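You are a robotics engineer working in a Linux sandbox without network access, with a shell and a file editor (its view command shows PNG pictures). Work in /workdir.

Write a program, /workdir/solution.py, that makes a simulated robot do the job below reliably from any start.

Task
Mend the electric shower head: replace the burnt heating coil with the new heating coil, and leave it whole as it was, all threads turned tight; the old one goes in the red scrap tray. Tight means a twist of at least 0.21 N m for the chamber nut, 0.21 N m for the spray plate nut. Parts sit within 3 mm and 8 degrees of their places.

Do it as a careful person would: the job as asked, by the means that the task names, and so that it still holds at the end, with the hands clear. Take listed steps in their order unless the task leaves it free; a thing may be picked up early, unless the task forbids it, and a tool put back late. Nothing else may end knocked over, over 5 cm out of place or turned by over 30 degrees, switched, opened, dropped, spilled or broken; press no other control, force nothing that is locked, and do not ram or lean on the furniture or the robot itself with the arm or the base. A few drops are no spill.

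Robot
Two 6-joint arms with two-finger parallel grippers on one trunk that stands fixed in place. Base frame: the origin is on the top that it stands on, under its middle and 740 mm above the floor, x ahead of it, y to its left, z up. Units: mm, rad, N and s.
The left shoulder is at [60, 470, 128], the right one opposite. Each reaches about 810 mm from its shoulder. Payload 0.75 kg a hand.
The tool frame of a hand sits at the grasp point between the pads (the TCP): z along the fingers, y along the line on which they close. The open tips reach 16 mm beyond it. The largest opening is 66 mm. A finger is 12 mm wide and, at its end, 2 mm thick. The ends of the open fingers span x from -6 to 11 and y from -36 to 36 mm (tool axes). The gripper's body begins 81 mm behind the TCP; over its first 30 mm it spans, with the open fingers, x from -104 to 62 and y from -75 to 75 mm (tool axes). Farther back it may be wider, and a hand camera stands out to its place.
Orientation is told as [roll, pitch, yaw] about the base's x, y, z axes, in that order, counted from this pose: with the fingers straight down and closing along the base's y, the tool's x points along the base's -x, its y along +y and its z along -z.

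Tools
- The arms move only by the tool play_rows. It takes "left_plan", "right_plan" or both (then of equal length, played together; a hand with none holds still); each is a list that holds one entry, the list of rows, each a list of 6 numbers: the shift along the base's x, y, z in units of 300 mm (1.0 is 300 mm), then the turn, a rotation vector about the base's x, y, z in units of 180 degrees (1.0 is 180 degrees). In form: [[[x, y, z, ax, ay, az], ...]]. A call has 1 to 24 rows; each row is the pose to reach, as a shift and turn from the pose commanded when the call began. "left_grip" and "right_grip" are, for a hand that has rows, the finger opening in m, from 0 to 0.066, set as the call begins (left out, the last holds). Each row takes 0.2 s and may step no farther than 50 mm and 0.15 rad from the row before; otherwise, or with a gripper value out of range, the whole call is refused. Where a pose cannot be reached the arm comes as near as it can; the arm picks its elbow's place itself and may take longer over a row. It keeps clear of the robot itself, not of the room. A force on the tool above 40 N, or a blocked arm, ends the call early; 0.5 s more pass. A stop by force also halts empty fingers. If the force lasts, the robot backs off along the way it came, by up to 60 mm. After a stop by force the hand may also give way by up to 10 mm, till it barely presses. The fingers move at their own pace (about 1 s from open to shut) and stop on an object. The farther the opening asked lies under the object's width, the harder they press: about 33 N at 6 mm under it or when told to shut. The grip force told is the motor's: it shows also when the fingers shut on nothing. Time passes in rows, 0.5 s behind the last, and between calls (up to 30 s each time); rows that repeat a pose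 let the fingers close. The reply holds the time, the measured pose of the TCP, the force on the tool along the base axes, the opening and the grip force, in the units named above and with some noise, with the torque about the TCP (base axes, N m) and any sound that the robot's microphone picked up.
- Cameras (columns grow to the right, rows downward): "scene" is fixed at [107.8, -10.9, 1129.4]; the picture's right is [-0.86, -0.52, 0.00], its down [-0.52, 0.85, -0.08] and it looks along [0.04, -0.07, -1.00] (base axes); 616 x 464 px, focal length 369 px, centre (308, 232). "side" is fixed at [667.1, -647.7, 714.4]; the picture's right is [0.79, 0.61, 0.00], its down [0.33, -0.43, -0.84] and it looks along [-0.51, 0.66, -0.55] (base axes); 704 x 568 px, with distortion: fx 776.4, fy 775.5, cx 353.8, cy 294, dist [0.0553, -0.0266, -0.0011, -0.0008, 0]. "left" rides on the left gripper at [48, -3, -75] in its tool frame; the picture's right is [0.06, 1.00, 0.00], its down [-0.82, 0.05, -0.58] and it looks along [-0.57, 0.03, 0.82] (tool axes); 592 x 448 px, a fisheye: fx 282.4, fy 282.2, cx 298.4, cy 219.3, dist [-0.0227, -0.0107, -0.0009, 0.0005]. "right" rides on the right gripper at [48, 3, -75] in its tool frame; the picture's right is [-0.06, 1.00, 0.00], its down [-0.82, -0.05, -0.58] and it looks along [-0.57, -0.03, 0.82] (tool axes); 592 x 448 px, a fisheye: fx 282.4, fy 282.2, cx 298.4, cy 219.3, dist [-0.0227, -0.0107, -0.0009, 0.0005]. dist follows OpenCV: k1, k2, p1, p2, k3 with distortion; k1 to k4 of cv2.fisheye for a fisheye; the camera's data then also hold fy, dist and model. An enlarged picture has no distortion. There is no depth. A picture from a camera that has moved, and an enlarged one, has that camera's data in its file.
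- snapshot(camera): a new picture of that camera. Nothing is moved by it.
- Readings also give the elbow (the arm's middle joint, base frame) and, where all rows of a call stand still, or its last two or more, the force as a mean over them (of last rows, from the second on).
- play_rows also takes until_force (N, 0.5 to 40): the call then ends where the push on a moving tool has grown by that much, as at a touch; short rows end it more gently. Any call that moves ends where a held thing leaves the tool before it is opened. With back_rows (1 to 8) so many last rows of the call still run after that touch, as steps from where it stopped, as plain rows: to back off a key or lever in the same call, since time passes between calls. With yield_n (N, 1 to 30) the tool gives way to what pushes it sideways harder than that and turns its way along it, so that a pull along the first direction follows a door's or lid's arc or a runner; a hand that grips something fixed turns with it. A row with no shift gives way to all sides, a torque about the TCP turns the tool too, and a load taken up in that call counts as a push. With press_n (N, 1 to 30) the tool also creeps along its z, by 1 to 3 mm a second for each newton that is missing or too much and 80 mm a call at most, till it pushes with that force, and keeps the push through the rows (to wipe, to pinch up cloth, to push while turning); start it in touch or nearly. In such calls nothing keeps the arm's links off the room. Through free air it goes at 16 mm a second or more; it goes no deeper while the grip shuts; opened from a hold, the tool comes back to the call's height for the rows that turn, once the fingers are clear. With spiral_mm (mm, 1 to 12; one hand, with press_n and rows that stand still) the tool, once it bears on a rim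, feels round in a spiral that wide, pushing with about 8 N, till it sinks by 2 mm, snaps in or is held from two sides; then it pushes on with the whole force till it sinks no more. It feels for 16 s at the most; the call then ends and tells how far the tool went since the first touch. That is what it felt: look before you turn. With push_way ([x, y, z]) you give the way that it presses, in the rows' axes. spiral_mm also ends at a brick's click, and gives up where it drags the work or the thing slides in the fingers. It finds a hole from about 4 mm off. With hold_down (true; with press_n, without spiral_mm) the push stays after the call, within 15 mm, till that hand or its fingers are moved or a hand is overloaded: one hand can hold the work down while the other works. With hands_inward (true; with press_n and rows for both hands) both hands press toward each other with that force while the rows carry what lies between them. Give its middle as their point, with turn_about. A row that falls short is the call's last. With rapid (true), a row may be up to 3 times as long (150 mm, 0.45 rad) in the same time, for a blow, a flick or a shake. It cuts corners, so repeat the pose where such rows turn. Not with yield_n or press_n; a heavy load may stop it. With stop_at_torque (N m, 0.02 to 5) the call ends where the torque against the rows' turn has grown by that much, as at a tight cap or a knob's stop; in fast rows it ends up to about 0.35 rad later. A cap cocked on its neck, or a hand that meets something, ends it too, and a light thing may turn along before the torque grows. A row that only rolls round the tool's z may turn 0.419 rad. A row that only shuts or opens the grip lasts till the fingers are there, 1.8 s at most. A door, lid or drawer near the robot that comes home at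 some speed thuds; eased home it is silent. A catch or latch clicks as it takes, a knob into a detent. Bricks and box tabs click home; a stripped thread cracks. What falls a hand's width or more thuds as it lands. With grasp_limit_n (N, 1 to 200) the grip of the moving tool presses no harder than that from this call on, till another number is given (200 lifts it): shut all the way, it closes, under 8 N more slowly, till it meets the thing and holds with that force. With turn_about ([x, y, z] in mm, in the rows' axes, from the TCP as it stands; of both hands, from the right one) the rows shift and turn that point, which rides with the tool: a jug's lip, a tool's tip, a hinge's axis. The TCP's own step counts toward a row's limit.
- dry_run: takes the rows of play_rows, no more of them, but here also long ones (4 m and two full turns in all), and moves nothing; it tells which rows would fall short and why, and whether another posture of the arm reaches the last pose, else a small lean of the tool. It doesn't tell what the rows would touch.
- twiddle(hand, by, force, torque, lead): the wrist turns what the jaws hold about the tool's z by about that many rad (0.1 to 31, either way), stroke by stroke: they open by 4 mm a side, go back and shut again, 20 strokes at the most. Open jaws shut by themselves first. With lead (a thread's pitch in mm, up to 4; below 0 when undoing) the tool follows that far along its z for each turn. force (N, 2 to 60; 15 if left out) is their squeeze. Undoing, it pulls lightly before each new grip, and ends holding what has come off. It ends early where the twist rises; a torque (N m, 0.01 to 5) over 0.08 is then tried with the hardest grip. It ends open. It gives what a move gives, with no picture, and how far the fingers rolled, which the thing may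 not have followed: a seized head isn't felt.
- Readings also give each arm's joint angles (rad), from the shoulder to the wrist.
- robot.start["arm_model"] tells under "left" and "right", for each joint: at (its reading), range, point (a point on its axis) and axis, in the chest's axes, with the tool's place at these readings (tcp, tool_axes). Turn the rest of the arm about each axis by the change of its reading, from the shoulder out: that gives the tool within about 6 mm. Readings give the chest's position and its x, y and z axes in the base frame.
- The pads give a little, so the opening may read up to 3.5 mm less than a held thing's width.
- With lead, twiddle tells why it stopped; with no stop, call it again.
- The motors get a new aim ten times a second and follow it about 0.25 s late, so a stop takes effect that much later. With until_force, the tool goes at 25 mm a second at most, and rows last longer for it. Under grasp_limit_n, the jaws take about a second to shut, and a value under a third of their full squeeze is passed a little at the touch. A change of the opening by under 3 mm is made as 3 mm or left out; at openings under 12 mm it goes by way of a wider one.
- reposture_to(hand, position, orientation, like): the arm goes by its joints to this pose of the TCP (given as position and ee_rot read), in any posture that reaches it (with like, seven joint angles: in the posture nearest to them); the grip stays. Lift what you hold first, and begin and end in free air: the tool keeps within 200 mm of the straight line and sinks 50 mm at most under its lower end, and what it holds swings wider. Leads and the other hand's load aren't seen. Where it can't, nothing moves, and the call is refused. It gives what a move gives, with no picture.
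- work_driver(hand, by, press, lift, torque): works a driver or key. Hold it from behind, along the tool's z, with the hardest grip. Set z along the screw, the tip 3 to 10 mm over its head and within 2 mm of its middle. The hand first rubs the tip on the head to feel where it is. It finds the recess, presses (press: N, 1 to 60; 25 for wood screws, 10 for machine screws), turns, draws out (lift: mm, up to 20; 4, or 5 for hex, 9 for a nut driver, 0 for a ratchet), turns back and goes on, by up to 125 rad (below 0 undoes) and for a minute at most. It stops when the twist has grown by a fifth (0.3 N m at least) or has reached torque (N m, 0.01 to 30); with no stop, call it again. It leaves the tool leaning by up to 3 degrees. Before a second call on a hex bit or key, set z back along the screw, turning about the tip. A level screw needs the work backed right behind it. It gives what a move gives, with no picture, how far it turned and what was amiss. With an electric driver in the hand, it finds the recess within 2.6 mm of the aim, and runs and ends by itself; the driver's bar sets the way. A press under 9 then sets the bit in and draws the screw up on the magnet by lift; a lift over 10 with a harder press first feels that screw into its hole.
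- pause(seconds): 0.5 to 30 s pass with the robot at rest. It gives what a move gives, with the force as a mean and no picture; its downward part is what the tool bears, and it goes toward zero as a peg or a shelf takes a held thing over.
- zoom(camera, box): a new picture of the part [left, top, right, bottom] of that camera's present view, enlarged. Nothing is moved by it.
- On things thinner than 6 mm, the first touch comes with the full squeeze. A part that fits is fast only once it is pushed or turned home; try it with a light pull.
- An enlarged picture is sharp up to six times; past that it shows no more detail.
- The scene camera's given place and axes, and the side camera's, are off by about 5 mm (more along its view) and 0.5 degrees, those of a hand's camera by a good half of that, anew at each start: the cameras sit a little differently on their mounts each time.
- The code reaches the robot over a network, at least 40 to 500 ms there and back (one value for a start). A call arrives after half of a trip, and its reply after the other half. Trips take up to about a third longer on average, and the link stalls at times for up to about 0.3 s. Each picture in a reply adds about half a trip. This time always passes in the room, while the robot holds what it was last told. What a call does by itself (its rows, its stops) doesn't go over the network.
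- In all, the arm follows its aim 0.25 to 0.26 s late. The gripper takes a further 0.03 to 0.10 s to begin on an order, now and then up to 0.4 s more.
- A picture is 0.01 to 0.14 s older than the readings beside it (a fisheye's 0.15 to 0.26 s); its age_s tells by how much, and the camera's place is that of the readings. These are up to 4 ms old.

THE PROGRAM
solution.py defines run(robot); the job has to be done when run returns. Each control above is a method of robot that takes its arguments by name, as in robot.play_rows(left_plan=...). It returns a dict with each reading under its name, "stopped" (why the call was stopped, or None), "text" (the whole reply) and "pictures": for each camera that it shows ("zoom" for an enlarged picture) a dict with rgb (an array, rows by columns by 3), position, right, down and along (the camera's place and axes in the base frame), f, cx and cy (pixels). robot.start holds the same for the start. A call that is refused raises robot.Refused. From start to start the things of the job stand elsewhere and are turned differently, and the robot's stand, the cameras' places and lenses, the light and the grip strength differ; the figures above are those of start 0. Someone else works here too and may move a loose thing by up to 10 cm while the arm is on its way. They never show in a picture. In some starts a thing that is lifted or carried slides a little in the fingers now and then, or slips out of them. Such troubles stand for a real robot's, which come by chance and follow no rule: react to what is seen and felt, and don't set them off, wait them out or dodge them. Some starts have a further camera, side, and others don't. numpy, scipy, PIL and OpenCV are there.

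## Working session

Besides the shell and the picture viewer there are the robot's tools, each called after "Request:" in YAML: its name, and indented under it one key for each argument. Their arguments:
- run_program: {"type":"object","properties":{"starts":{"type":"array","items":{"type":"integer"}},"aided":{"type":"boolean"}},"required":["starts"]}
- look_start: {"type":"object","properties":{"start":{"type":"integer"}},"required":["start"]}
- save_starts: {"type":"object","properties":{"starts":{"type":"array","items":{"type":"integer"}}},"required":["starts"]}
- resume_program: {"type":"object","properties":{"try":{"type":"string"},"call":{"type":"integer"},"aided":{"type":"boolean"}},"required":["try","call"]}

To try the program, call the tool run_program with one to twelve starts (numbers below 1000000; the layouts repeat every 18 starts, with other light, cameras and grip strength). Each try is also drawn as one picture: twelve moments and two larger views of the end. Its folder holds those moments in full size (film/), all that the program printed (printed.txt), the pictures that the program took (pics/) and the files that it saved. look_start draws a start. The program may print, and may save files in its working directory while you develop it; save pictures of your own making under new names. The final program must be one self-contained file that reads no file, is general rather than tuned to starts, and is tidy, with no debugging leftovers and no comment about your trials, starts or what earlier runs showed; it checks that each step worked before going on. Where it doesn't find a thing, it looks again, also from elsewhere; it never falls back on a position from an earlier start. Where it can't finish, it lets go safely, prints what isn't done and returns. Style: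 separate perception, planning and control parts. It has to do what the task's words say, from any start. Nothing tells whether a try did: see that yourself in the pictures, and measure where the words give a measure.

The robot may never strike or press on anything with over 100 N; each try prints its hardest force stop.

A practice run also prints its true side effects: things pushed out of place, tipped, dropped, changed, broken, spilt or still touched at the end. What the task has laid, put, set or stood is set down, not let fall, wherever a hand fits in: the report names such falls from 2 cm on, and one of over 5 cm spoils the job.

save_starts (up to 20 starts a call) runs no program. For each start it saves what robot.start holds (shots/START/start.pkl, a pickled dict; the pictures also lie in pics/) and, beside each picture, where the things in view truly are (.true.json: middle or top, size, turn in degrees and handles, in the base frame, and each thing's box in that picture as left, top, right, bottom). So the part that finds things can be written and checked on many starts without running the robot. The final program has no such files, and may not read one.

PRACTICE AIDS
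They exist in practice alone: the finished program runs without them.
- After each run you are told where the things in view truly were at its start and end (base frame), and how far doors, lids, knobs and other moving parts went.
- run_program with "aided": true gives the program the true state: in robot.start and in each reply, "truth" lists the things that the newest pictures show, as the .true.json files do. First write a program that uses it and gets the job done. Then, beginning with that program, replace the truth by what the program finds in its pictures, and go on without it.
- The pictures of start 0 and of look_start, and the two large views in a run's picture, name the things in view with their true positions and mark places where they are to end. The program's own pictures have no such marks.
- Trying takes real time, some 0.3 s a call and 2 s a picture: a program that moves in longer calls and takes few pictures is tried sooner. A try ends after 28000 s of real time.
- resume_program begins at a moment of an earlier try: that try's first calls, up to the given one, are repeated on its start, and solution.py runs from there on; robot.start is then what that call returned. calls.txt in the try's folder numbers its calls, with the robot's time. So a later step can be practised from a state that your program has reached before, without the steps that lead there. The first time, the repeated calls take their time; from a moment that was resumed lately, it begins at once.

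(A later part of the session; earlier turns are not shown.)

```bash
cd /workdir && cat src/40_planning.py src/50_arm.py
```

```text
# =============================================================================
# Planning: where things go, and how the hands stand to them
# =============================================================================

BENCH_MIDDLE, BENCH_HALF = np.array([150.0, 0.0, 0.0]), 420.0
POLE_RADIUS = 22.0  # the robot's camera pole, at the origin
HAND_BALLS, HAND_BALL_RADIUS = np.array([[0, -50, -96], [0, 50, -96], [-82, 0, -115], [48, 0, -75]]), 32.0
SIGHT_HEIGHT, TRAVEL_HEIGHT = 168.0, 190.0

# Back from the stud, height, roll, pitch and sideways lean of each look that calibrates an arm
SURVEY_STANCES = ((20, 190, 0, 0, 0), (0, 170, 2.2, 0, 0), (0, 170, -2.2, 0, 0), (0, 175, 0, 0.3, 0),
                  (20, 175, 0, -0.2, 0), (0, 175, 0, 0, 0.3), (0, 175, 0, 0, -0.2))


class Bench:
    """A map of where the table top is bare."""

    STEP = 4.0

    def __init__(self):
        self.points = square(BENCH_HALF, self.STEP) + BENCH_MIDDLE
        self.bare = np.zeros(self.points.shape[:2], bool)

    def take_in(self, view):
        seen_steeply = radii(self.points - view.pose.p) < 0.65 * view.pose.p[2]
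        self.bare |= bare_table(view, self.points, self.STEP) & seen_steeply

    def _at(self, layer, points):
        cells = np.moveaxis((points - self.points[0, 0])[..., 1::-1], -1, 0) / self.STEP
        return ndimage.map_coordinates(layer.astype(float), cells, order=0)

    def surrounds(self, point):
        """Whether bare table lies on all sides of a point, as it doesn't for the floor or the leaflet's pictures."""
        spokes = np.array([circle(radius, 0, 72) for radius in range(30, 161, 10)]) + point
        bare = np.nonzero(self._at(self.bare, spokes).sum(0) >= 2)[0] * 5
        return len(bare) > 0 and np.diff(bare, append=bare[0] + 360).max() < 140

    def _depth_in(self, layer):
        return ndimage.distance_transform_edt(np.pad(layer, 1))[1:-1, 1:-1] * self.STEP

    def free_spot(self, arm, radius, near, head, obstacles, span):
        """A bare spot in easy reach, clear of the head and the obstacles (point, radius). It lies well inside the
        table's edges if it can, and where the hand, which spans so far sideways, keeps off all that may be tall."""
        room = self._depth_in(self.bare)
        low_ground = self._depth_in(ndimage.binary_fill_holes(self.bare) & (radii(self.points - head) > BODY.radius))
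        offsets = self.points - at_height(arm.shoulder, 0)
        reach = radii(offsets)
        outward = offsets / np.maximum(reach, 1)[..., None]
        free = (room > radius + 12) & (reach > 190) & (reach < 430) & (radii(self.points) > 180)
        for point, size in ((head, 95), *obstacles):
            free &= radii(self.points - point) > max(radius, 40) + max(size, 40) + 12
        cost = radii(self.points - near) + 2 * np.maximum(60 - low_ground, 0)
        sideways = np.arange(80, span + 1, 55)
        for ahead, aside in ((110, 0), *((0, aside) for aside in (*sideways, *-sideways))):
            under_hand = self.points + ahead * outward + aside * np.cross(UP, outward)
            for layer, weight in ((room, 1), (low_ground, 2)):
                cost += weight * np.maximum(30 - self._at(layer, under_hand), 0)
        require(free.any(), "there is no free spot on the table")
        return self.points[free][cost[free].argmin()]


def pole_gap(tool):
    return radii(tool.apply(HAND_BALLS)).min() - POLE_RADIUS - HAND_BALL_RADIUS


def passing_height(part):
    """The TCP's height at which a held part passes over the stud."""
    return STUD_TIP + part.height + part.hold + 14


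def viewpoint(arm, point, z):
    """The hand upright at a height, as near over a point as the pole and the arm's length let it."""
    point = heading(bearing(point)) * max(radii(point), 150)
    reach = np.clip(radii(point - arm.shoulder), 150, np.sqrt(588 ** 2 - (z + 72) ** 2))
    return arm.over(arm.shoulder + reach * heading(arm.facing(point)), z)


def survey_stance(arm, stud, back, z, pitch, lean):
    outward = heading(arm.facing(stud))
    place = viewpoint(arm, stud - back * outward, max(z, 220)).p
    away_from_pole = -np.sign(arm.shoulder[1])
    return Pose(at_height(place, z), turn(outward * lean * away_from_pole) @ arm.over(place, z, pitch=pitch).R)


def work_site(home, holder):
    """Where the head (stud and pipe) is to stand: between the arms, with its pipe toward the one that holds it."""
    stud = np.array([np.clip(home.p[0], 160, 195), -10 * np.sign(holder.shoulder[1]), 0])
    return upright(stud, 0, holder.facing(stud) + np.pi)


def holder_lane(site):
    """The ground (point, radius) that the holding hand needs, from the head to its wrist."""
    return [(site.p, 95), *((site.apply([along, across, 0]), 45) for along in (115, 165) for across in (-35, 35))]


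def pipe_grip(arm, head):
    return arm.over(head.apply([96, 0, 0]), PIPE_HEIGHT + 6, pitch=np.radians(60))


def stud_grip(arm, head):
    return arm.over(head.p - 6 * heading(arm.facing(head.p)), STUD_TIP - 11, pitch=np.radians(82))


def plan_arc(shoulder, start, goal):
    """Poses from start to goal that swing about the shoulder at the shorter reach of the two."""
    inner = min((start, goal), key=lambda pose: radii(pose.p - shoulder))
    first, last, own = (bearing(pose.p - shoulder) for pose in (start, goal, inner))
    if abs(last - first) < 0.15:
        return [goal]
    swings = [Pose(shoulder, turn(UP * (facing - own))) * Pose(-shoulder)
              for facing in np.linspace(first, last, 2 + int(abs(last - first) / 0.25))]
    arc = [swing * inner for swing in swings]
    return arc if inner is goal else [*arc[1:], goal]


def plan_carry(arm, start, goal, z):
    """Tool poses that take the head by its middle round the pole, and turn it on the way."""
    twist, sweep = wrap(goal.yaw - start.yaw), wrap(bearing(goal.p) - bearing(start.p))
    even_roll = (arm.facing(goal.p) - arm.facing(start.p) - twist) / 2

    def way(roll):
        return [Pose(at_height(heading(bearing(start.p) + share * sweep)
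                               * ((1 - share) * radii(start.p) + share * radii(goal.p)), z),
                     turn(UP * twist * share) @ arm.over(start.p, z, roll).R) for share in np.linspace(0, 1, 7)]

    return max((way(even_roll + extra) for extra in (0, 0.4, -0.4, 0.8, -0.8)),
               key=lambda poses: min(25, *map(pole_gap, poses)))


def way_to(grip, distance=32):
    """The last stretch to a tool pose, along the fingers."""
    return grip.shifted(-distance * grip.axis), grip


def plan_grips(arm, part, place):
    """Tool poses that hold a part by its top, the handiest first."""
    for roll in (0, 0.8, -0.8, 1.6, -1.6):
        yield Pose(place.apply(UP * part.hold), turn_onto(UP, place.axis) @ arm.over(place.p, 0, roll).R)


def plan_coil_turns(arm, coil, spot):
    """Grips on the new coil, each with the tool's axes that leave it upright at a spot, or a stage nearer to that.
    A lying coil is first laid across the arm; from there the hand can tip it up by leaning over sideways."""
    if coil.tilt < 0.8:
        yield from ((grip, arm.over(spot, 0).R) for grip in plan_grips(arm, NEW_COIL, coil))
        return
    middle = coil.apply([0, 0, -0.42 * NEW_COIL.height]) + 3 * UP
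    outward = heading(arm.facing(middle))
    lengthwise = unit(at_height(coil.axis, 0)) if coil.tilt < 2.7 else np.cross(UP, outward)
    hinge = np.cross(lengthwise, UP)
    if abs(hinge @ outward) > 0.93 and (radii(middle - spot) < 40 or coil.tilt >= 2.7):
        across = tool_axes(bearing(-lengthwise))
        yield Pose(middle, turn(-0.78 * hinge) @ across), turn(0.64 * hinge) @ across
    roll = wrap(bearing(lengthwise) - bearing(outward), np.pi)
    for askew, lean in product((0, 0.2, 0.45), (0, 0.3, -0.3, 0.55, -0.55)):  # the fingers straighten it as they shut
        leaning = Pose(np.zeros(3), turn([0, lean, 0]))
        yield (arm.over(middle, middle[2], roll - np.clip(roll, -askew, askew)) * leaning,
               (arm.over(spot, 0, np.copysign(np.pi / 2, roll)) * leaning).R)


def plan_coil_moves(arm, coil, spot):
    """Pairs of tool poses at which to take the new coil and to set it down, the handiest first."""
    for grip, axes in plan_coil_turns(arm, coil, spot):
        lowest = (Pose(np.zeros(3), axes) * grip.inverse() * coil).apply(COIL_FLANGES)[:, 2].min()
        yield grip, Pose(at_height(spot, -lowest), axes)


# =============================================================================
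# Control: one arm
# =============================================================================

OPEN, FULL_SQUEEZE = 66.0, 200.0
LATTICE = np.mgrid[-1:1:13j, -1:1:13j, -1:1:13j].reshape(3, -1).T


class Arm:
    """Moves a hand to true poses, allowing for the calibration and for the joints' friction."""

    # Reading less aim of each joint after it has moved forward, and backward; refined as the arm works.
    SLACK = np.array([[-2, 4, 4, -2, -6, -2], [2, 21, 18, 2, 1, 2]]) / 1000
    SLACK_DRIFT = np.array([18, 25, 20, 10, 12, 12]) / 1000
    STIFFNESS = np.array([43, 175, 175, 10, 37, 9]) * 1e3  # N mm / rad
    REST = 4  # rows that the joints need to creep to their place

    def __init__(self, robot, side):
        start = robot.start
        self.robot, self.side = robot, side
        self.kinematics = Kinematics(start["arm_model"][side], np.array(start["chest position"]))
        self.shoulder = self.kinematics.points[1]
        self.lens = View(start["pictures"][side])
        self.calibration = Calibration(self.kinematics, self.kinematics.home.inverse() * self.lens.pose)
        self.slack, self.heard = self.SLACK.copy(), ""
        self.load = self.grasp = None  # the part in the hand, and its pose in the tool's frame
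        self.other = None
        self._read(start)
        self.aim, self.aim_exact = self.q - self.slack.mean(0), False

    def _ask(self, control, **arguments):
        try:
            return getattr(self.robot, control)(**arguments)
        except self.robot.Refused as refusal:
            raise Trouble(f"the robot refuses: {refusal}") from refusal

    def _read(self, reply):
        roll, pitch, yaw = reply[self.side + "_ee_rot"]
        told = Pose(reply[self.side + "_position"],
                    turn([0, 0, yaw]) @ turn([0, pitch, 0]) @ turn([roll, 0, 0]) @ FINGERS_DOWN)
        self.q = self._joints_at(told, self.kinematics.angles(reply[self.side + "_joint angles"]))
        self.width = reply[self.side + "_width"]
        self.twist = float(np.dot(reply[self.side + "_ft_torque"], told.axis))
        self.stopped = reply.get("stopped") or ("out of reach" if "out of reach" in reply.get("text", "") else "")
        self.heard += str(reply.get("heard", ""))

    def _joints_at(self, told, seed):
        q = self.kinematics.inverse(told, seed)
        return q if q is not None and np.abs(q - seed).max() < 0.08 else seed

    # --- poses

    @property
    def pose(self):
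        return self.calibration.tool(self.q)

    @property
    def pitch(self):
        return angle_between(self.pose.axis, -UP)

    def facing(self, point):
        """The yaw at which the hand faces away from its shoulder."""
        return bearing(point - self.shoulder)

    def over(self, point, z, roll=0.0, pitch=0.0):
        """The hand over a point, facing away from its shoulder, then rolled anticlockwise from above."""
        return Pose(at_height(point, z), tool_axes(self.facing(point), pitch, -roll))

    def plumb(self, point):
        """The hand at a point, fingers straight down, and rolled as it is now."""
        return Pose(point, turn_onto(self.pose.axis, -UP) @ self.pose.R)

    def posture(self, goal, wrist):
        """Joint readings for a pose, with the wrist bent down (1) or up (-1)."""
        q = self.calibration.joints(goal, np.array([self.facing(goal.p), -0.2, 2.0, 0, 0.9 * wrist, 0]))
        require(self.kinematics.allows(q) and abs(q[3]) < 1.5, f"the {self.side} hand can't reach {goal.p.round()}")
        return q

    # --- pictures

    def look(self, box=None):
        """A picture of the hand's camera, or of a part of it enlarged, with the camera's true pose."""
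        if box is None:
            view = View(self._ask("snapshot", camera=self.side)["pictures"][self.side])
        else:
            view = View(self._ask("zoom", camera=self.side, box=box)["pictures"]["zoom"])
        self.q = self._joints_at(view.pose * self.calibration.told_mount.inverse(), self.q)
        view.pose = self.pose * self.calibration.mount
        return view

    def look_at(self, centre, radius):
        """An enlarged picture of a ball."""
        self.lens.pose = self.pose * self.calibration.mount
        return self.look(self.lens.box_round(centre, radius))

    def sight(self, part, guess, reach, rise=0.0, tilt=0.005):
        return find_part(self.look_at(guess.p, part.radius + reach + 8), part, guess, reach, rise, tilt)

    # --- rows

    def _in_rows(self, aims):
        """The aims, with more between them where a step is too long for one row."""
        rows = []
        for before, after in zip([self.aim, *aims], aims):
            here, there = self.kinematics.forward(before), self.kinematics.forward(after)
            longest_turn = 0.41 if np.array_equal(before[:5], after[:5]) else 0.14
            count = max(norm(there.p - here.p) / 45, norm(turn_vector(there.R @ here.R.T)) / longest_turn, 1)
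            rows += list(np.linspace(before, after, int(np.ceil(count)) + 1)[1:])
        return rows

    def _as_plan(self, aims):
        origin = self.kinematics.forward(self.aim)
        rows = [np.r_[(pose.p - origin.p) / 300, turn_vector(pose.R @ origin.R.T) / np.pi].tolist()
                for pose in map(self.kinematics.forward, aims)]
        return {self.side + "_plan": [rows]}

    def can_reach(self, *way):
        """Whether the hand can go through these poses, and a little round the last, without meeting the robot."""
        aims = [self.q]
        for pose in (*way, *map(way[-1].shifted, circle(7, -3, 6))):
            aims.append(self.calibration.joints(pose, aims[-1]))
            if not self.kinematics.allows(aims[-1]):
                return False
        return "fall short" not in self._ask("dry_run", **self._as_plan(aims[1:]))["text"]

    def play(self, aims, grip=None, **options):
        """Play joint aims as rows; tells whether all of them ran."""
        aims = self._in_rows(aims)
        if grip is not None:
            options[self.side + "_grip"] = float(np.clip(grip, 0, OPEN)) / 1000
        for first in range(0, len(aims), 24):
            batch = aims[first:first + 24]
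            self._read(self._ask("play_rows", **self._as_plan(batch), **options))
            if self.stopped:
                self.aim = self.q - self.slack.mean(0) if "torque" in self.stopped else self.q
                self.aim_exact = False
                return False
            self.aim = batch[-1]
        return True

    def restate_aim(self):
        """Give the aim as a pose of its own: rows count from the last command, which a stop leaves unknown."""
        pose = self.kinematics.forward(self.aim)
        R = pose.R @ FINGERS_DOWN
        angles = np.array([np.arctan2(R[2, 1], R[2, 2]), -np.arcsin(R[2, 0]), np.arctan2(R[1, 0], R[0, 0])])
        self.aim_exact = True
        with suppress(Trouble):
            self._read(self._ask("reposture_to", hand=self.side, position=pose.p.tolist(), orientation=angles.tolist(),
                                 like=np.insert(self.aim * self.kinematics.signs, 2, 0).tolist()))

    def _learn_slack(self, ways, origin):
        """Take in how far the joints trail after they were driven forward (1), backward (-1) or not (0).
        What is known of the other way holds only near the same posture."""
        trail, (low, high) = self.q - self.aim, self.slack
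        near = np.abs(self.q - origin)[:3].max() < 0.12
        least, most = np.outer((0.6, 2.2) if near else (1, 1), self.SLACK[1] - self.SLACK[0])
        low = np.where(ways > 0, trail, np.clip(low, trail - most, trail - least * (ways < 0)))
        high = np.where(ways < 0, trail, np.clip(high, trail + least * (ways > 0), trail + most))
        self.slack = np.clip([low, high], self.SLACK - self.SLACK_DRIFT, self.SLACK + self.SLACK_DRIFT)

    # --- moves

    def _follow(self, path, grip=None, rest=False, touching=False):
        """Run along joint readings, each joint's aim leading it by its slack."""
        trail, aims = path[0] - self.aim, []
        for before, after in zip(path, path[1:]):
            trail = np.clip(trail - 6 * (after - before), *self.slack)
            aims.append(after - trail)
        done = self.play(aims + aims[-1:] * (self.REST * rest), grip)
        require(done or touching, f"the {self.side} hand was stopped: {self.stopped}")
        if rest and not touching:
            ways = (trail <= self.slack[0]) * 1 - (trail >= self.slack[1])
            self._learn_slack(np.where(np.abs(path[-1] - path[max(-4, -len(path))]) > 0.006, ways, 0), path[0])

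    def move(self, *poses, pace=25.0, **options):
        """Go along straight lines through the poses, pace mm a row."""
        origin, path = self.pose, [self.q]
        for goal in poses:
            swing = norm(turn_vector(goal.R @ origin.R.T))
            count = int(np.ceil(max(norm(goal.p - origin.p) / pace, swing / min(0.11, pace / 80), 1)))
            for k in range(1, count + 1):
                q = self.calibration.joints(origin.towards(goal, k / count), path[-1])
                require(self.kinematics.allows(q, -0.04) and np.abs(q - path[-1]).max() < 0.6,
                        f"the {self.side} hand can't reach {goal.p.round()}")
                path.append(q)
            origin = goal
        self._follow(path, **options)

    def swing(self, q):
        """Go by the joints to these readings."""
        here, there = self.pose, self.calibration.tool(q)
        step = 1 / max(norm(there.p - here.p) / 28, norm(turn_vector(there.R @ here.R.T)) / 0.1,
                       np.abs(q - self.q)[:5].max() / 0.11, 1)
        straight_wrist = self.q[4] / (self.q[4] - q[4]) if self.q[4] * q[4] < 0 else 0  # no row may end there
        shares = [0, *np.arange((straight_wrist + step / 2) % step, 1, step), 1]
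        self._follow([self.q + share * (q - self.q) for share in shares])

    def roll(self, to, step=0.4, wait=0, hold=0, **options):
        """Turn the last joint alone to an aim, with so many still rows before and after."""
        count = max(1, int(np.ceil(abs(to - self.aim[5]) / step)))
        angles = [*[self.aim[5]] * wait, *np.linspace(self.aim[5], to, count + 1)[1:], *[to] * hold]
        return self.play([np.r_[self.aim[:5], angle] for angle in angles], **options)

    def nudge(self, goal, point=np.zeros(3), height_weight=0.5, touching=False):
        """A small, exact step of a point of the tool. The aim is only shifted: the arm takes turns inexactly."""
        pose, jacobian = self.kinematics.jacobian(self.q + self.calibration.errors[:6])
        levers = jacobian[:3] + np.cross(jacobian[3:].T, pose.R @ point).T
        per_shift = np.linalg.inv(jacobian)[:, :3]
        miss = goal.apply(point) - self.pose.apply(point)
        lean = turn_vector(turn_onto(pose.axis, goal.axis))
        across_tool = np.eye(3) - np.outer(pose.axis, pose.axis)
        shift = miss
        for spread in (9.0, 3.0, 1.0, 0.3):
            shifts = shift + spread * LATTICE
            aims = self.aim + shifts @ per_shift.T
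            steps = np.clip(self.q, aims + self.slack[0], aims + self.slack[1]) - self.q
            cost = ((((steps @ levers.T - miss) * [1, 1, height_weight]) ** 2).sum(1)
                    + (((steps @ jacobian[3:].T @ across_tool - lean) * 20) ** 2).sum(1) + 1e-3 * (shifts ** 2).sum(1))
            shift = shifts[cost.argmin()]
        aim = self._joints_at(self.kinematics.forward(self.aim).shifted(shift), self.aim + per_shift @ shift)
        before = self.q
        require(self.play([aim] * (1 + self.REST)), f"the {self.side} hand was stopped: {self.stopped}")
        if not touching:
            self._learn_slack(np.where(np.abs(self.q - before) > 0.002, np.sign(self.q - before), 0), before)

    def settle(self, goal, across=0.8, height=1.3, tries=5, point=np.zeros(3)):
        """Correct the pose until a point of the tool is where the goal has it, or nearly."""
        for _ in range(tries):
            miss = goal.apply(point) - self.pose.apply(point)
            if norm(miss) > 8 or angle_between(self.pose.axis, goal.axis) > 0.025:
                self.move(goal, pace=8, rest=True)
            elif radii(miss) > across or abs(miss[2]) > height:
                self.nudge(goal, point, across / height)
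            else:
                break

    def reach(self, *way, **tolerances):
        """Go the last short way to a pose, exactly."""
        self.move(*way, pace=8, rest=True)
        self.settle(way[-1], **tolerances)
        require(norm(way[-1].p - self.pose.p) < 5, f"something is in the {self.side} hand's way")

    def rise(self, z, pace=12):
        if self.pose.p[2] < z - 4:
            self.move(Pose(at_height(self.pose.p, z), self.pose.R), pace=pace)

    def travel(self, goal, top=TRAVEL_HEIGHT):
        """Go up to a height, across, and down to the goal. An empty hand opens on the way."""
        turned = norm(turn_vector(goal.R @ self.pose.R.T)) > 0.1
        if norm(goal.p - self.pose.p) < 4 and not turned and self.aim_exact:
            return
        if radii(goal.p - self.pose.p) < 25 and not turned:
            top = goal.p[2]
        self.rise(top)
        if not self.aim_exact:
            self.restate_aim()
        if abs(self.aim[5]) > 1.7:
            self.roll(0)
        above = Pose(at_height(goal.p, max(top, goal.p[2])), goal.R)
        descends = above.p[2] > goal.p[2] + 1
        self.move(*plan_arc(self.shoulder, self.pose, above), pace=30, rest=not descends,
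                  grip=None if self.load else OPEN)
        if descends:
            self.move(goal, pace=12, rest=True)

    def _folded(self, facing):
        return self.over(self.shoulder + 240 * heading(facing), 320)

    def retire(self, facing):
        """Draw the arm back and up, out of the way, to face one way."""
        if self.q[4] < 0.15:
            present = self.facing(self.pose.p)
            self.swing(self.posture(self.over(self.pose.p - 20 * heading(present), self.pose.p[2] + 72,
                                              pitch=self.pitch), -1))
            self.swing(self.posture(self._folded(present), 1))
        self.travel(self._folded(facing))

    def make_room(self):
        """Have the other arm let go and draw back."""
        self.other.let_go()
        self.other.retire(0)

    def reach_from_side(self, goal):
        """Go to a pose with the fingers raised well forward, which takes the wrist over to its other side."""
        facing = self.facing(goal.p)
        self.retire(facing)
        self.swing(self.posture(goal.shifted(72 * UP - 20 * heading(facing)), -1))
        self.move(goal.shifted(28 * UP), pace=12, rest=True)
        self.reach(goal, across=1.5, height=2, tries=3)

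    def bear_down(self, force, start=None):
        """Press straight down (pull up, if negative) with about this force, from these readings."""
        q = self.q if start is None else start
        aim = q - self.slack.mean(0) - self.kinematics.jacobian(q)[1][2] * force / self.STIFFNESS
        aim[[0, 3, 5]] = self.aim[[0, 3, 5]]
        count = 2 + int(norm(self.kinematics.forward(aim).p - self.kinematics.forward(self.aim).p) / 10)
        return self.play([*np.linspace(self.aim, aim, count + 1)[1:], aim])

    def lower(self, z):
        """Go straight down to a height, or until something is in the way."""
        start = self.pose
        for height in np.linspace(start.p[2], z, 2 + int(max(start.p[2] - z, 0) / 8))[1:]:
            self.move(Pose(at_height(start.p, height), start.R), pace=4, touching=True)
            if self.stopped or self.pose.p[2] > height + 8:
                break

    # --- fingers

    def grip(self, opening, **options):
        """Set the fingers' opening with the hand at rest."""
        self.play([self.aim], opening, **options)
        for _ in range(4):
            before = self.width
            if abs(before - opening) < 1.5:
                break
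            self.play([self.aim] * 2)
            if abs(self.width - before) < 0.3:
                break

    def holds(self, width):
        return abs(self.width - width) < min(5.5, width / 2)

    def clasp(self, width, squeeze=FULL_SQUEEZE):
        self.grip(0, grasp_limit_n=float(squeeze))
        require(self.holds(width), f"the {self.side} hand has missed its grip")

    def take(self, part, place, way=None):
        """Grip a part that has this pose: from straight above, unless a way for the tool is given."""
        if way is None:
            ways = map(way_to, plan_grips(self, part, upright(place.p, place.p[2])))
            way = next((way for way in ways if self.can_reach(*way)), None)
            require(way, f"the {self.side} hand can't get at the {part.name}")
        self.reach(*way)
        self.clasp(part.width, part.squeeze)
        self.load, self.grasp = part, self.pose.inverse() * place

    def check_load(self):
        require(self.holds(self.load.width), f"the {self.load.name} has slipped out")

    def let_go(self):
        self.load = None
        if self.width < OPEN - 2:
            self.grip(OPEN)
```

```bash
cd /workdir && cat src/70_repair.py; cat dev/dev.py
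```

```text
# =============================================================================
# Control: the repair
# =============================================================================

STROKE = 2.85  # the wrist rolls this far each way at a nut
NUT_CLEAR = 44.0  # the opening at which it rolls back
TIGHT = 0.29  # N m beyond the wrist's own friction; the task asks for 0.21
PECKS = (np.zeros(3), *circle(1.9, 0, 6), *circle(3.4, 0, 6) @ turn(UP * np.pi / 6))
ATTEMPTS = 4


class Repair:
    """One arm, the holder, steadies the head by its pipe and changes the coils; the worker handles the covers."""

    def __init__(self, robot):
        self.arms = self.worker, self.holder = Arm(robot, "left"), Arm(robot, "right")
        self.worker.other, self.holder.other = self.holder, self.worker
        self.seen = Lookout(robot, self.arms)
        self.porter = None  # the arm that is nearest to where the head belongs
        self.home = self.site = None
        self.coil_loose = False

    def steps(self):
        """Each step first looks how things stand, so that it can be begun again."""
        steps = [("find the shower head and the scrap tray", self.find_things),
                 ("bring the head to where both hands reach it", self.set_up),
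                 ("stand the new coil ready", self.stand_new_coil)]
        steps += [(f"take off the {part.name}", partial(self.remove, part)) for part in COVERS]
        steps += [("put the burnt coil in the scrap tray", self.scrap_old_coil),
                  ("fit the new coil", self.fit_new_coil)]
        for part in reversed(COVERS):
            steps.append((f"put the {part.name} back", partial(self.refit, part)))
            if part.thread:
                steps.append((f"tighten the {part.name}", partial(self.screw_down, part)))
        return [*steps, ("put the head back in its place", self.finish)]

    def carry_out(self, steps):
        for index, (task, step) in enumerate(steps):
            if not any(self.attempt(task, step) for _ in range(ATTEMPTS)):
                print("Not done:", "; ".join(task for task, _ in steps[index:]))
                return
        print("The shower head is mended.")

    def attempt(self, task, step):
        try:
            step()
            return True
        except Trouble as trouble:
            print(f"While trying to {task}: {trouble}")
        for arm in sorted(self.arms, key=lambda arm: arm.pitch):
            with suppress(Trouble):
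                self.unload(arm)
            with suppress(Trouble):
                arm.let_go()
                arm.retire(0)
        return False

    # --- carrying parts

    def unload(self, arm):
        """Set down whatever a hand still carries, or note where it was lost."""
        part = arm.load
        if part and arm.holds(part.width):
            with suppress(Trouble):
                self.set_down(arm, self.spot_for(arm, part))
        if arm.load:
            self.seen.note_lost(part, arm.pose.p)
            if arm.holds(part.width):
                arm.lower(part.height + part.hold)

    def spot_for(self, arm, part, near=None, tipping=False):
        """Where to park a part, out of the holder's way; or where the hand has the room to tip it up."""
        near = (self.site.p + arm.shoulder) / 2 if near is None else near
        obstacles = self.seen.obstacles(part) + ([] if tipping else holder_lane(self.site))
        wants = (arm, part.radius, near, self.seen.head.p, obstacles, 190 if tipping else 80)
        if not tipping:
            with suppress(Trouble):
                return self.seen.bench.free_spot(*wants)
        for _ in self.seen.hand_views(arm):
            pass
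        return self.seen.bench.free_spot(*wants)

    def set_down(self, arm, spot):
        part = arm.load
        goal = arm.over(spot, spot[2] + part.height + part.hold - 1.5)
        arm.travel(goal.shifted(18 * UP), passing_height(part))
        arm.check_load()
        arm.move(goal, pace=4, rest=True, touching=True)
        self.seen.places[part] = upright(spot, spot[2] + part.height)
        arm.let_go()

    def comes_free(self, arm):
        """Lift the held part a little. If the head comes along, set it down again and let go."""
        start, landmark = arm.pose, PLATE if arm.load is PLATE_NUT else BODY
        arm.move(start.shifted(18 * UP), pace=4, rest=True, touching=True)
        arm.check_load()
        found = find_part(arm.look(), landmark, upright(self.seen.head.p, landmark.top), 10)
        if found and found.p[2] < landmark.top + 5 and arm.pose.p[2] > start.p[2] + 8:
            return True
        arm.move(start, pace=4, rest=True, touching=True)
        arm.let_go()
        return False

    def draw_off(self, arm):
        """Draw the held part up and off the stud."""
        arm.rise(passing_height(arm.load), pace=8)
        arm.check_load()

    def thread_on(self, arm):
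        """Feel the held part onto the stud, slide it down to its seat or its thread, and let go."""
        part, stud = arm.load, self.seen.head.p
        arm.travel(arm.over(stud, passing_height(part)), passing_height(part))
        arm.check_load()
        held = arm.sight(part, arm.pose * arm.grasp, 7, 4, 0.01)
        require(held, f"the {part.name} isn't to be seen in the hand")
        mouth = arm.pose.inverse().apply(held.apply(-part.mouth * UP))
        axes = turn_onto(held.axis, UP) @ arm.pose.R if part.holes else arm.over(stud, 0).R

        def mouth_at(point, z):
            return Pose(at_height(point, z) - axes @ mouth, axes)

        def depth_under(level):
            return level - arm.pose.apply(mouth)[2]

        def enters(point, level):
            arm.move(mouth_at(point, level + 9), pace=6, rest=True)
            arm.settle(mouth_at(point, level + 3.5), across=0.5, height=1.5, tries=3, point=mouth)
            arm.nudge(mouth_at(point, level - 7), mouth, touching=True)
            if 1.2 < depth_under(level) < 3.8:
                arm.bear_down(9)
            return depth_under(level) >= 3.8

        seat = part.top - part.mouth + part.thread
        for level in (STUD_TIP, STUD_STEP):
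            if seat < level:
                require(any(enters(stud + offset, level) for offset in PECKS), f"the {part.name} won't go on the stud")
        if not part.thread:
            arm.move(mouth_at(stud, seat - 2), pace=5, rest=True, touching=True)
            require(depth_under(seat) > -12, f"the {part.name} sticks on the stud")
        self.seen.places.pop(part, None)
        arm.let_go()

    # --- the head as a whole

    def carry_head(self, arm, goal):
        """Lift the head by its top nut, or else by its stud, and set it down at the goal."""
        if PLATE_NUT in self.seen.places:
            self.seen.sight_stud(arm)
            tops = [part.top for part in COVERS if part not in self.seen.places]
            top, width = at_height(self.seen.head.p, max([104.5, *tops]) + 17.5), STUD_WIDTH
        else:
            nut = self.seen.sight_on_stud(arm, PLATE_NUT)
            require(nut and nut.p[2] < PLATE_NUT.top + 3, "the head has no handle to carry it by")
            top, width = at_height(nut.p, PLATE_NUT.top + PLATE_NUT.hold), PLATE_NUT.width
        way = plan_carry(arm, upright(top, 0, self.seen.head.yaw), goal, top[2])
        arm.move(Pose(at_height(top, SIGHT_HEIGHT), way[0].R), rest=True)
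        arm.reach(way[0])
        arm.clasp(width)
        try:
            arm.move(way[0].shifted(11 * UP), pace=4, rest=True)
            arm.move(*(pose.shifted(11 * UP) for pose in way[1:]), pace=9, rest=True)
            arm.settle(way[-1].shifted(11 * UP), across=1.5, height=3, tries=2)
        finally:
            self.seen.head = upright(arm.pose.p, 0, self.seen.head.yaw + arm.pose.yaw - way[0].yaw)
            if arm.holds(width):
                arm.move(arm.plumb(at_height(arm.pose.p, top[2] - 1)), pace=3, rest=True, touching=True)
            arm.let_go()

    def bring_head(self, arm, goal, slack):
        """See to it that the head stands within some mm of a goal, and its pipe's end too."""
        arm.make_room()
        for carried in range(4):
            self.seen.sight_head(arm)
            head = self.seen.head
            if max(radii(head.p - goal.p), 130 * abs(wrap(head.yaw - goal.yaw))) < slack * (1 + carried / 2):
                return
            require(carried < 3, "the head won't stand where it should")
            self.carry_head(arm, goal)

    def hold_pipe(self):
        arm = self.holder
        if not (arm.pitch > 0.9 and arm.holds(2 * PIPE_RADIUS)):
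            self.bring_head(arm, self.site, 20)
            arm.reach_from_side(pipe_grip(arm, self.seen.head))
            arm.clasp(2 * PIPE_RADIUS)

    # --- nuts

    def centre_on(self, nut, place, roll):
        """Roll to where the strokes begin, and go down round a nut; gives the TCP's place for the work."""
        arm = self.worker
        arm.roll(roll, hold=2)
        from_behind = arm.sight(nut, place, 5, 4) or place
        target = at_height((place.p + from_behind.p) / 2, nut.top + nut.hold)
        arm.reach(arm.plumb(target), across=0.6)
        return target

    def wind_back(self, target, roll):
        arm = self.worker
        require(arm.roll(roll, grip=NUT_CLEAR, wait=3, hold=1), "the open fingers catch on something")
        arm.settle(arm.plumb(target), across=1.2, height=2, tries=2)

    def unscrew(self, nut, place, strokes):
        """Undo a nut by so many strokes, and take hold of it."""
        arm = self.worker
        target = self.centre_on(nut, place, -STROKE)
        arm.clasp(nut.width)
        arm.roll(0.5 - STROKE, step=0.05)
        for next_roll in [-STROKE] * (strokes - 1) + [0]:
            require(arm.roll(STROKE, grip=0, wait=4) and arm.holds(nut.width), f"the {nut.name} can't be turned")
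            self.wind_back(target, next_roll)
        arm.take(nut, upright(target, nut.top + nut.thread), [arm.plumb(target + nut.thread * UP)])

    def turns_tight(self, nut, target):
        """Turn a nut on by small steps; tells whether the twist has reached its mark."""
        arm = self.worker
        arm.grip(NUT_CLEAR)
        arm.restate_aim()
        self.wind_back(target, 1.5)

        def twist_after_step():
            arm.roll(arm.aim[5] - 0.05, hold=1)
            return -arm.twist

        friction = np.median([twist_after_step() for _ in range(4)])
        arm.clasp(nut.width)
        twists, tight = [0.0], False
        while not tight and len(twists) < 30:
            twists.append(twist_after_step() - friction)
            tight = np.mean(twists[-2:]) > TIGHT or np.sum(twists[-8:]) / 8 > TIGHT - 0.04
        arm.roll(arm.q[5])
        return tight

    def screw_down(self, nut):
        arm = self.worker
        self.hold_pipe()
        place = self.put_on(arm, nut)
        target = self.centre_on(nut, place, STROKE)
        for stroke in range(12):
            arm.clasp(nut.width)
            if stroke < 2:
                arm.bear_down(5)
            far_from_seat = place.p[2] - nut.top - stroke * STROKE / np.pi > 3
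            if not arm.roll(-STROKE, step=0.4 if far_from_seat else 0.24, stop_at_torque=0.1):
                if self.turns_tight(nut, target):
                    break
            self.wind_back(target, STROKE)
        else:
            raise Trouble(f"the {nut.name} doesn't come tight")
        arm.let_go()
        place = self.seen.sight_on_stud(arm, nut)
        require(place and place.p[2] < nut.top + 3, f"the {nut.name} isn't down on its seat")

    # --- coils

    def stand_new_coil(self):
        """See to it that the new coil stands upright, clear of where the holder works."""
        for _ in range(6):
            arm = self.seen.examine_new_coil()
            coil = self.seen.places[NEW_COIL]
            if coil.tilt < 0.1 and all(radii(coil.p - point) > size + 25 for point, size in holder_lane(self.site)):
                return arm
            spot = self.spot_for(arm, NEW_COIL, coil.apply([0, 0, -20]), tipping=coil.tilt > 0.8)
            self.seen.hover(arm, coil.p, 120)
            for grip, put in plan_coil_moves(arm, coil, spot):
                if arm.can_reach(*way_to(grip, 55)) and arm.can_reach(*way_to(put, 60)):
                    self.move_new_coil(arm, coil, grip, put)
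                    break
            else:
                raise Trouble("the hand can't get at the new coil")
        raise Trouble("the new coil won't stand")

    def move_new_coil(self, arm, coil, grip, put):
        arm.move(way_to(grip, 55)[0], pace=15, rest=True)
        arm.take(NEW_COIL, coil, [grip])
        arm.rise(grip.p[2] + 45, pace=8)
        arm.move(*plan_arc(arm.shoulder, arm.pose, put.shifted(50 * UP)), pace=12)
        arm.move(put.shifted(14 * UP), pace=10, rest=True)
        arm.check_load()
        arm.move(put.shifted(-UP), pace=4, rest=True, touching=True)
        self.seen.places[NEW_COIL] = put * arm.grasp
        arm.let_go()
        arm.move(way_to(put, 60)[0], arm.plumb(at_height(put.p, 130)), pace=10)

    def pull_old_coil(self):
        """The worker holds the head down by its stud while the holder pulls the coil off its contacts."""
        worker, holder = self.worker, self.holder
        self.hold_pipe()
        self.seen.sight_stud(worker)
        worker.reach_from_side(stud_grip(worker, self.seen.head))
        worker.clasp(STUD_WIDTH)
        holder.let_go()
        facing = holder.facing(self.seen.head.p)
        holder.retire(facing)
        holder.travel(holder.over(self.seen.head.p - 45 * heading(facing), 117, pitch=np.radians(30)), 137)
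        coil = holder.sight(OLD_COIL, upright(self.seen.head.p, OLD_COIL.top), 10)
        require(coil, "the burnt coil isn't to be seen")
        holder.reach(holder.over(coil.p, OLD_COIL.top - 3, pitch=np.radians(30)), across=1, height=1.5)
        holder.clasp(OLD_COIL.width)
        worker_start, holder_start, height, holder.heard = worker.q, holder.q, holder.pose.p[2], ""
        for force in (6, *range(9, 26, 2)):
            if not (worker.bear_down(force + 1, worker_start) and holder.bear_down(-force, holder_start)):
                break
            self.coil_loose = "pop" in holder.heard or holder.pose.p[2] > height + 3
            if self.coil_loose:
                break
        holder.bear_down(0, holder_start)
        worker.bear_down(0, worker_start)
        for arm in (holder, worker):
            arm.let_go()
            arm.retire(arm.facing(self.seen.head.p))
        require(self.coil_loose, "the burnt coil won't come loose")

    def scrap_old_coil(self):
        arm = self.holder
        if not self.coil_loose:
            self.pull_old_coil()
        arm.make_room()
        coil = self.seen.locate(arm, OLD_COIL)
        if self.seen.in_tray(OLD_COIL):
            return
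        arm.take(OLD_COIL, coil)
        if OLD_COIL not in self.seen.places:
            self.coil_loose = self.comes_free(arm)
            require(self.coil_loose, "the burnt coil is still fast")
        self.draw_off(arm)
        self.seen.seek_tray(self.seen.views_round(arm, self.seen.tray.p))
        self.set_down(arm, at_height(self.seen.tray.p, TRAY_FLOOR))
        self.seen.locate(arm, OLD_COIL)
        require(self.seen.in_tray(OLD_COIL), "the burnt coil isn't in the tray")

    def fit_new_coil(self):
        arm = self.holder
        arm.make_room()
        if NEW_COIL in self.seen.places or not self.seen.sight_on_stud(arm, NEW_COIL):
            arm = self.stand_new_coil()
        arm.heard = ""
        coil = self.put_on(arm, NEW_COIL)
        touch = max(coil.p[2] - 1, NEW_COIL.top + 1) + 15
        arm.move(arm.over(coil.p, touch + 12), pace=10, rest=True)
        arm.grip(19)
        arm.reach(arm.over(coil.p, touch + 3), across=1, height=1.5)
        start = arm.q
        for force in (8, 12, 15, 18, 20, 22, 24):
            if not arm.bear_down(force, start) or "snap" in arm.heard:
                break
        arm.bear_down(0, start)
        arm.let_go()
        if "snap" not in arm.heard:
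            arm.take(NEW_COIL, self.put_on(arm, NEW_COIL))
            require(not self.comes_free(arm), "the new coil hasn't snapped home")

    # --- the steps

    def find_things(self):
        self.seen.seek_tray(self.seen.wide_views())
        self.holder = self.seen.nearest_arm(self.seen.tray.p)
        self.worker = self.holder.other
        self.porter = self.seen.seek_head()
        self.seen.sight_head(self.porter)
        self.home, self.site = self.seen.head, work_site(self.seen.head, self.holder)

    def set_up(self):
        self.bring_head(self.porter, self.site, 15)
        self.porter.retire(0)
        require(self.seen.calibrate(self.porter.other, doubt=3), "the pictures of the spray plate don't agree")

    def remove(self, part):
        arm = self.worker
        self.hold_pipe()
        place = self.seen.locate(arm, part)
        if part in self.seen.places:
            return
        if part.thread:
            self.unscrew(part, place, int(np.ceil((part.thread + 0.6) * np.pi / STROKE)))
        else:
            arm.take(part, place)
        require(part.holes or self.comes_free(arm), f"the {part.name} doesn't come off")
        self.draw_off(arm)
        self.set_down(arm, self.spot_for(arm, part))
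        self.seen.locate(arm, part)
        require(part in self.seen.places, f"the {part.name} is still on the stud")

    def put_on(self, arm, part):
        """See to it that a part sits on the stud, at its seat or on its thread; gives its pose."""
        for _ in range(3):
            if part in self.seen.places:
                self.seen.sight_stud(arm)
            place = self.seen.locate(arm, part)
            if part not in self.seen.places and place.p[2] < part.top + part.thread + 3.5:
                return place
            arm.take(part, place)
            arm.rise(arm.pose.p[2] + 20, pace=6)
            self.thread_on(arm)
        raise Trouble(f"the {part.name} won't go down to its seat")

    def refit(self, part):
        self.hold_pipe()
        self.put_on(self.worker, part)

    def finish(self):
        self.worker.retire(0)
        self.holder.let_go()
        self.holder.retire(0)
        self.bring_head(self.porter, self.home, 10)
        self.porter.retire(0)


def run(robot):
    repair = Repair(robot)
    repair.carry_out(repair.steps())


# ---- development logging
import pickle as _pk, traceback as _tb, io as _io, base64 as _b64, zlib as _zl, functools as _ft, time as _time
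np.set_printoptions(suppress=True, precision=1, linewidth=250)
STATE_B64 = None
FIRST, LAST, EXTRA, PRE = 0, 99, None, None
VIEWS = {}; STACK = []
NAMES = {BODY: 'shower head body', OLD_COIL: 'burnt heating coil', NEW_COIL: 'new heating coil', CHAMBER: 'heating chamber',
         CHAMBER_NUT: 'chamber nut', BOWL: 'spreader bowl', PLATE: 'spray plate', PLATE_NUT: 'spray plate nut'}
def _s(x):
    if isinstance(x, Pose): return '<%.1f %.1f %.1f y%.0f t%.1f>' % (*x.p, np.degrees(x.yaw), np.degrees(min(x.tilt, np.pi - x.tilt) if abs(x.axis[2]) > 0.9 else x.tilt))
    if isinstance(x, Part): return x.name
    if isinstance(x, Arm): return x.side[0].upper()
    if isinstance(x, View): return 'view'
    if isinstance(x, (float, np.floating)): return '%.3g' % x if abs(x) < 10 else '%.1f' % x
    if isinstance(x, np.ndarray): return '[' + ' '.join('%.1f' % v for v in x.ravel()[:8]) + ']'
    if isinstance(x, list) and len(x) > 4: return '..'
    if isinstance(x, (list, tuple)): return '(' + ','.join(map(_s, x[:4])) + ')'
    if isinstance(x, (Repair, Lookout, Bench)): return ''
    return str(x)[:40]
def _t(part):
    t = REC.truth.get(NAMES.get(part, part))
    if not t: return ''
    c = np.array(t['centre'], float)
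    if part is BODY: c = c - 23 * heading(np.radians(t['yaw'] + 90))
    return '{%s %.0f %.0f %s y%.0f t%s%s}' % (t['name'].split()[-1] if part not in (OLD_COIL, NEW_COIL) else t['name'].split()[0], c[0], c[1], '-'.join('%.0f' % z for z in t['foot_top_z']),
        wrap(t['yaw'] + 90 * (part is BODY), 360), t['tilt'], '' if t['n'] == REC.n else ' old%d' % (REC.n - t['n']))
def _arm(a): return '%s@%s w%.0f' % (a.side[0].upper(), _s(a.pose), a.width)
def _trace(owner, name, after=None, enter=False):
    f = getattr(owner, name) if owner else globals()[name]
    @_ft.wraps(f)
    def g(*a, **k):
        head = name + '(' + ' '.join(filter(None, [*map(_s, a), *('%s=%s' % (x, _s(y)) for x, y in k.items())])) + ')'
        if enter: say('>' + head)
        STACK.append(name); t0 = _time.process_time()
        try: r = f(*a, **k)
        except Trouble as e:
            STACK.pop(); say('!' + name, e); raise
        STACK.pop(); dt = _time.process_time() - t0
        if after is not False: say(name if enter else head, '' if r is None else '= ' + _s(r), after(*a) if after else '', 'cpu%.0f' % dt if dt > 2 and not owner else '')
        return r
    if owner: setattr(owner, name, g)
    else: globals()[name] = g
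_trace(None, 'find_part', lambda v, p, *a: _t(p))
for _n in ('find_tip', 'find_pipe', 'find_heads'): _trace(None, _n, lambda *a: _t(BODY))
for _n in ('find_places', 'fit_coil'): _trace(None, _n, lambda *a: _t(NEW_COIL))
_trace(None, 'find_tray', lambda *a: _t('red scrap tray'))
_trace(Bench, 'free_spot')
_trace(Arm, 'reach', lambda a, *w: 'miss %s' % _s(a.pose.p - w[-1].p))
_trace(Arm, 'can_reach')
_trace(Arm, 'clasp', lambda a, *r: _arm(a) + ' ' + _t(BODY))
_trace(Arm, 'bear_down', lambda a, *r: _arm(a) + ' f' + _s(np.array(REC.last[a.side + '_force'])) + ' ' + a.heard[-8:] + _t(BODY))
_trace(Arm, 'reach_from_side', lambda a, *r: 'q' + _s(a.q))
_trace(Arm, 'restate_aim', lambda a: _arm(a))
_trace(Arm, 'let_go', lambda a: _arm(a))
_trace(Lookout, 'calibrate', lambda s, a, *r: _s(s.head) + ' q%s foot%s cam%s' % (_s(a.calibration.errors[:6] * 1000), _s(a.calibration.errors[6:9]), _s(a.calibration.errors[12:])) + _t(BODY))
_trace(Repair, 'carry_head', lambda s, *r: _s(s.seen.head) + _t(BODY), True)
_trace(Repair, 'comes_free', lambda s, a: _arm(a) + _t(BODY))
_trace(Repair, 'set_down', lambda s, a, *r: _arm(a), True)
_trace(Repair, 'thread_on', lambda s, a: _arm(a), True)
_trace(Repair, 'wind_back', lambda s, *r: _arm(s.worker) + _t(BODY) + ''.join(_t(p) for p in (PLATE_NUT, CHAMBER_NUT) if REC.truth.get(NAMES[p], {}).get('n') == REC.n))
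_trace(Repair, 'turns_tight', lambda s, nut, *r: ' '.join('%.0f' % (100 * t) for t in TWISTS[-34:]) + _t(nut) + _t(BODY))
_trace(Repair, 'unload', None, True)
_fit = Calibration.fit
def _logged_fit(self, sightings, *a):
    r = _fit(self, sightings, *a); say('fit', len(sightings), len(sightings[-1][2]), _s(r)); return r
Calibration.fit = _logged_fit
_nudge = Arm.nudge
def _logged_nudge(self, goal, point=np.zeros(3), *a, **k):
    before = self.pose.apply(point); _nudge(self, goal, point, *a, **k)
    if k.get('touching'): say('peck from', _s(before), 'to', _s(self.pose.apply(point)), 'goal', _s(goal.apply(point)), _t(self.load), _t(BODY))
Arm.nudge = _logged_nudge
TWISTS = []
_roll = Arm.roll
def _logged_roll(self, to, *a, **k):
    r = _roll(self, to, *a, **k)
    if STACK[-1:] == ['turns_tight']: TWISTS.append(-self.twist)
    elif 'stop_at_torque' in k or k.get('grip') == 0: TWISTS.clear(); say('stroke', r, _arm(self), 'q6 %.2f tw %.2f' % (self.q[5], self.twist), _t(BODY))
    return r
Arm.roll = _logged_roll
_look = Arm.look
def _logged_look(self, box=None):
    v = _look(self, box)
    VIEWS[REC.n] = dict(tag=REC.task + ' / ' + ' '.join(STACK), side=self.side, zoom=box is not None, pose=(v.pose.p, v.pose.R), tool=(self.pose.p, self.pose.R), opening=self.width,
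                        truth={k: t for k, t in REC.truth.items() if t['n'] == REC.n})
    return v
Arm.look = _logged_look
class _Rec:
    def __init__(s, robot):
        s._r = robot; s.start = s.last = robot.start; s.Refused = robot.Refused; s.log = []; s.n = 0; s.f = open('trace.txt', 'w'); s.truth = {}; s.t = robot.start.get('time_s', 0); s.task = ''
        s._truth(robot.start)
    def _truth(s, r):
        for t in r.get('truth') or []: s.truth[t['name']] = dict(t, n=s.n)
    def say(s, *a):
        print(f'[{s.n} {s.t:.0f}s]', *[x for x in a if not (isinstance(x, str) and x == '')], file=s.f, flush=True)
    def __getattr__(s, name):
        if name.startswith('__'): raise AttributeError(name)
        def f(**kw):
            try:
                r = getattr(s._r, name)(**kw)
            except s.Refused as e:
                s.say('  <%s> REFUSED' % name, str(e)[:300]); raise
            s.n += 1; s._truth(r); s.t = r.get('time_s', s.t)
            if 'left_force' in r: s.last = r
            pics = {k: {a: b for a, b in p.items() if a != 'rgb'} for k, p in r.get('pictures', {}).items()}
            s.log.append((s.n, name, kw, {**{k: v for k, v in r.items() if k != 'pictures'}, 'pictures': pics}))
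            x = [l for l in r['text'].split('\n') if l and not l.startswith(('left_', 'right_', 'chest', 'time_s', 'left joints', 'right joints', 'taken', 'stops so far', 'stopped')) and 'it has an f' not in l and 'every row is' not in l]
            if x or r['stopped']: s.say('  <%s>' % name, (r['stopped'] or '').split('; the commanded')[0], str(x)[:200] if x else '', '/'.join(STACK))
            return r
        return f
    def dump(s):
        _pk.dump(VIEWS, open('views.pkl', 'wb'))
        _pk.dump(dict(log=s.log, start={k: v for k, v in s.start.items() if k != 'pictures'}), open('log.pkl', 'wb'))
class _P(_pk.Pickler):
    def persistent_id(s, o):
        if o is REC: return 'REC'
        if isinstance(o, type) and globals().get(o.__name__) is o and o.__module__ == Pose.__module__: return 'cls:' + o.__name__
        if isinstance(o, Part): return 'cls:' + next(k for k in ('BODY', 'OLD_COIL', 'NEW_COIL', 'CHAMBER', 'CHAMBER_NUT', 'BOWL', 'PLATE', 'PLATE_NUT') if globals()[k] is o)
        if isinstance(o, np.ndarray) and o.size > 150000: return 'none'
        if isinstance(o, np.ndarray) and o.shape == Bench().points.shape: return 'grid'
class _U(_pk.Unpickler):
    def persistent_load(s, i):
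        return REC if i == 'REC' else None if i == 'none' else Bench().points if i == 'grid' else globals()[i[4:]]
def stash(label, obj):
    with open(f'state_{REC.n:04d}_{label}.pkl', 'wb') as f: _P(f).dump((REC.n, REC.truth, obj))
def restore():
    REC.n, truth, obj = _U(_io.BytesIO(_zl.decompress(_b64.b64decode(STATE_B64)))).load()
    REC.truth = {**truth, **REC.truth}
    return obj
def run(robot):
    global say, REC
    REC = _Rec(robot); say = REC.say
    try:
        repair = restore() if STATE_B64 else Repair(REC)
        def logged(index, task, step):
            def f():
                REC.task = task; say('=====', index, task); del STACK[:]
                try: step()
                except Trouble as e: say('##### TROUBLE', e); raise
                stash('step%d' % (index + 1), repair)
            return task, f
        steps = [logged(i, *s) for i, s in enumerate(repair.steps())][FIRST:LAST]
        repair.carry_out(([logged(97, 'pre', lambda: PRE(repair))] if PRE else []) + steps + ([logged(98, 'extra', lambda: EXTRA(repair))] if EXTRA else []))
        say('end cpu %.0f' % _time.process_time())
    except Exception:
        say(_tb.format_exc()[-1500:]); print(_tb.format_exc().strip().split('\n')[-1])
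    finally:
        REC.dump()
```

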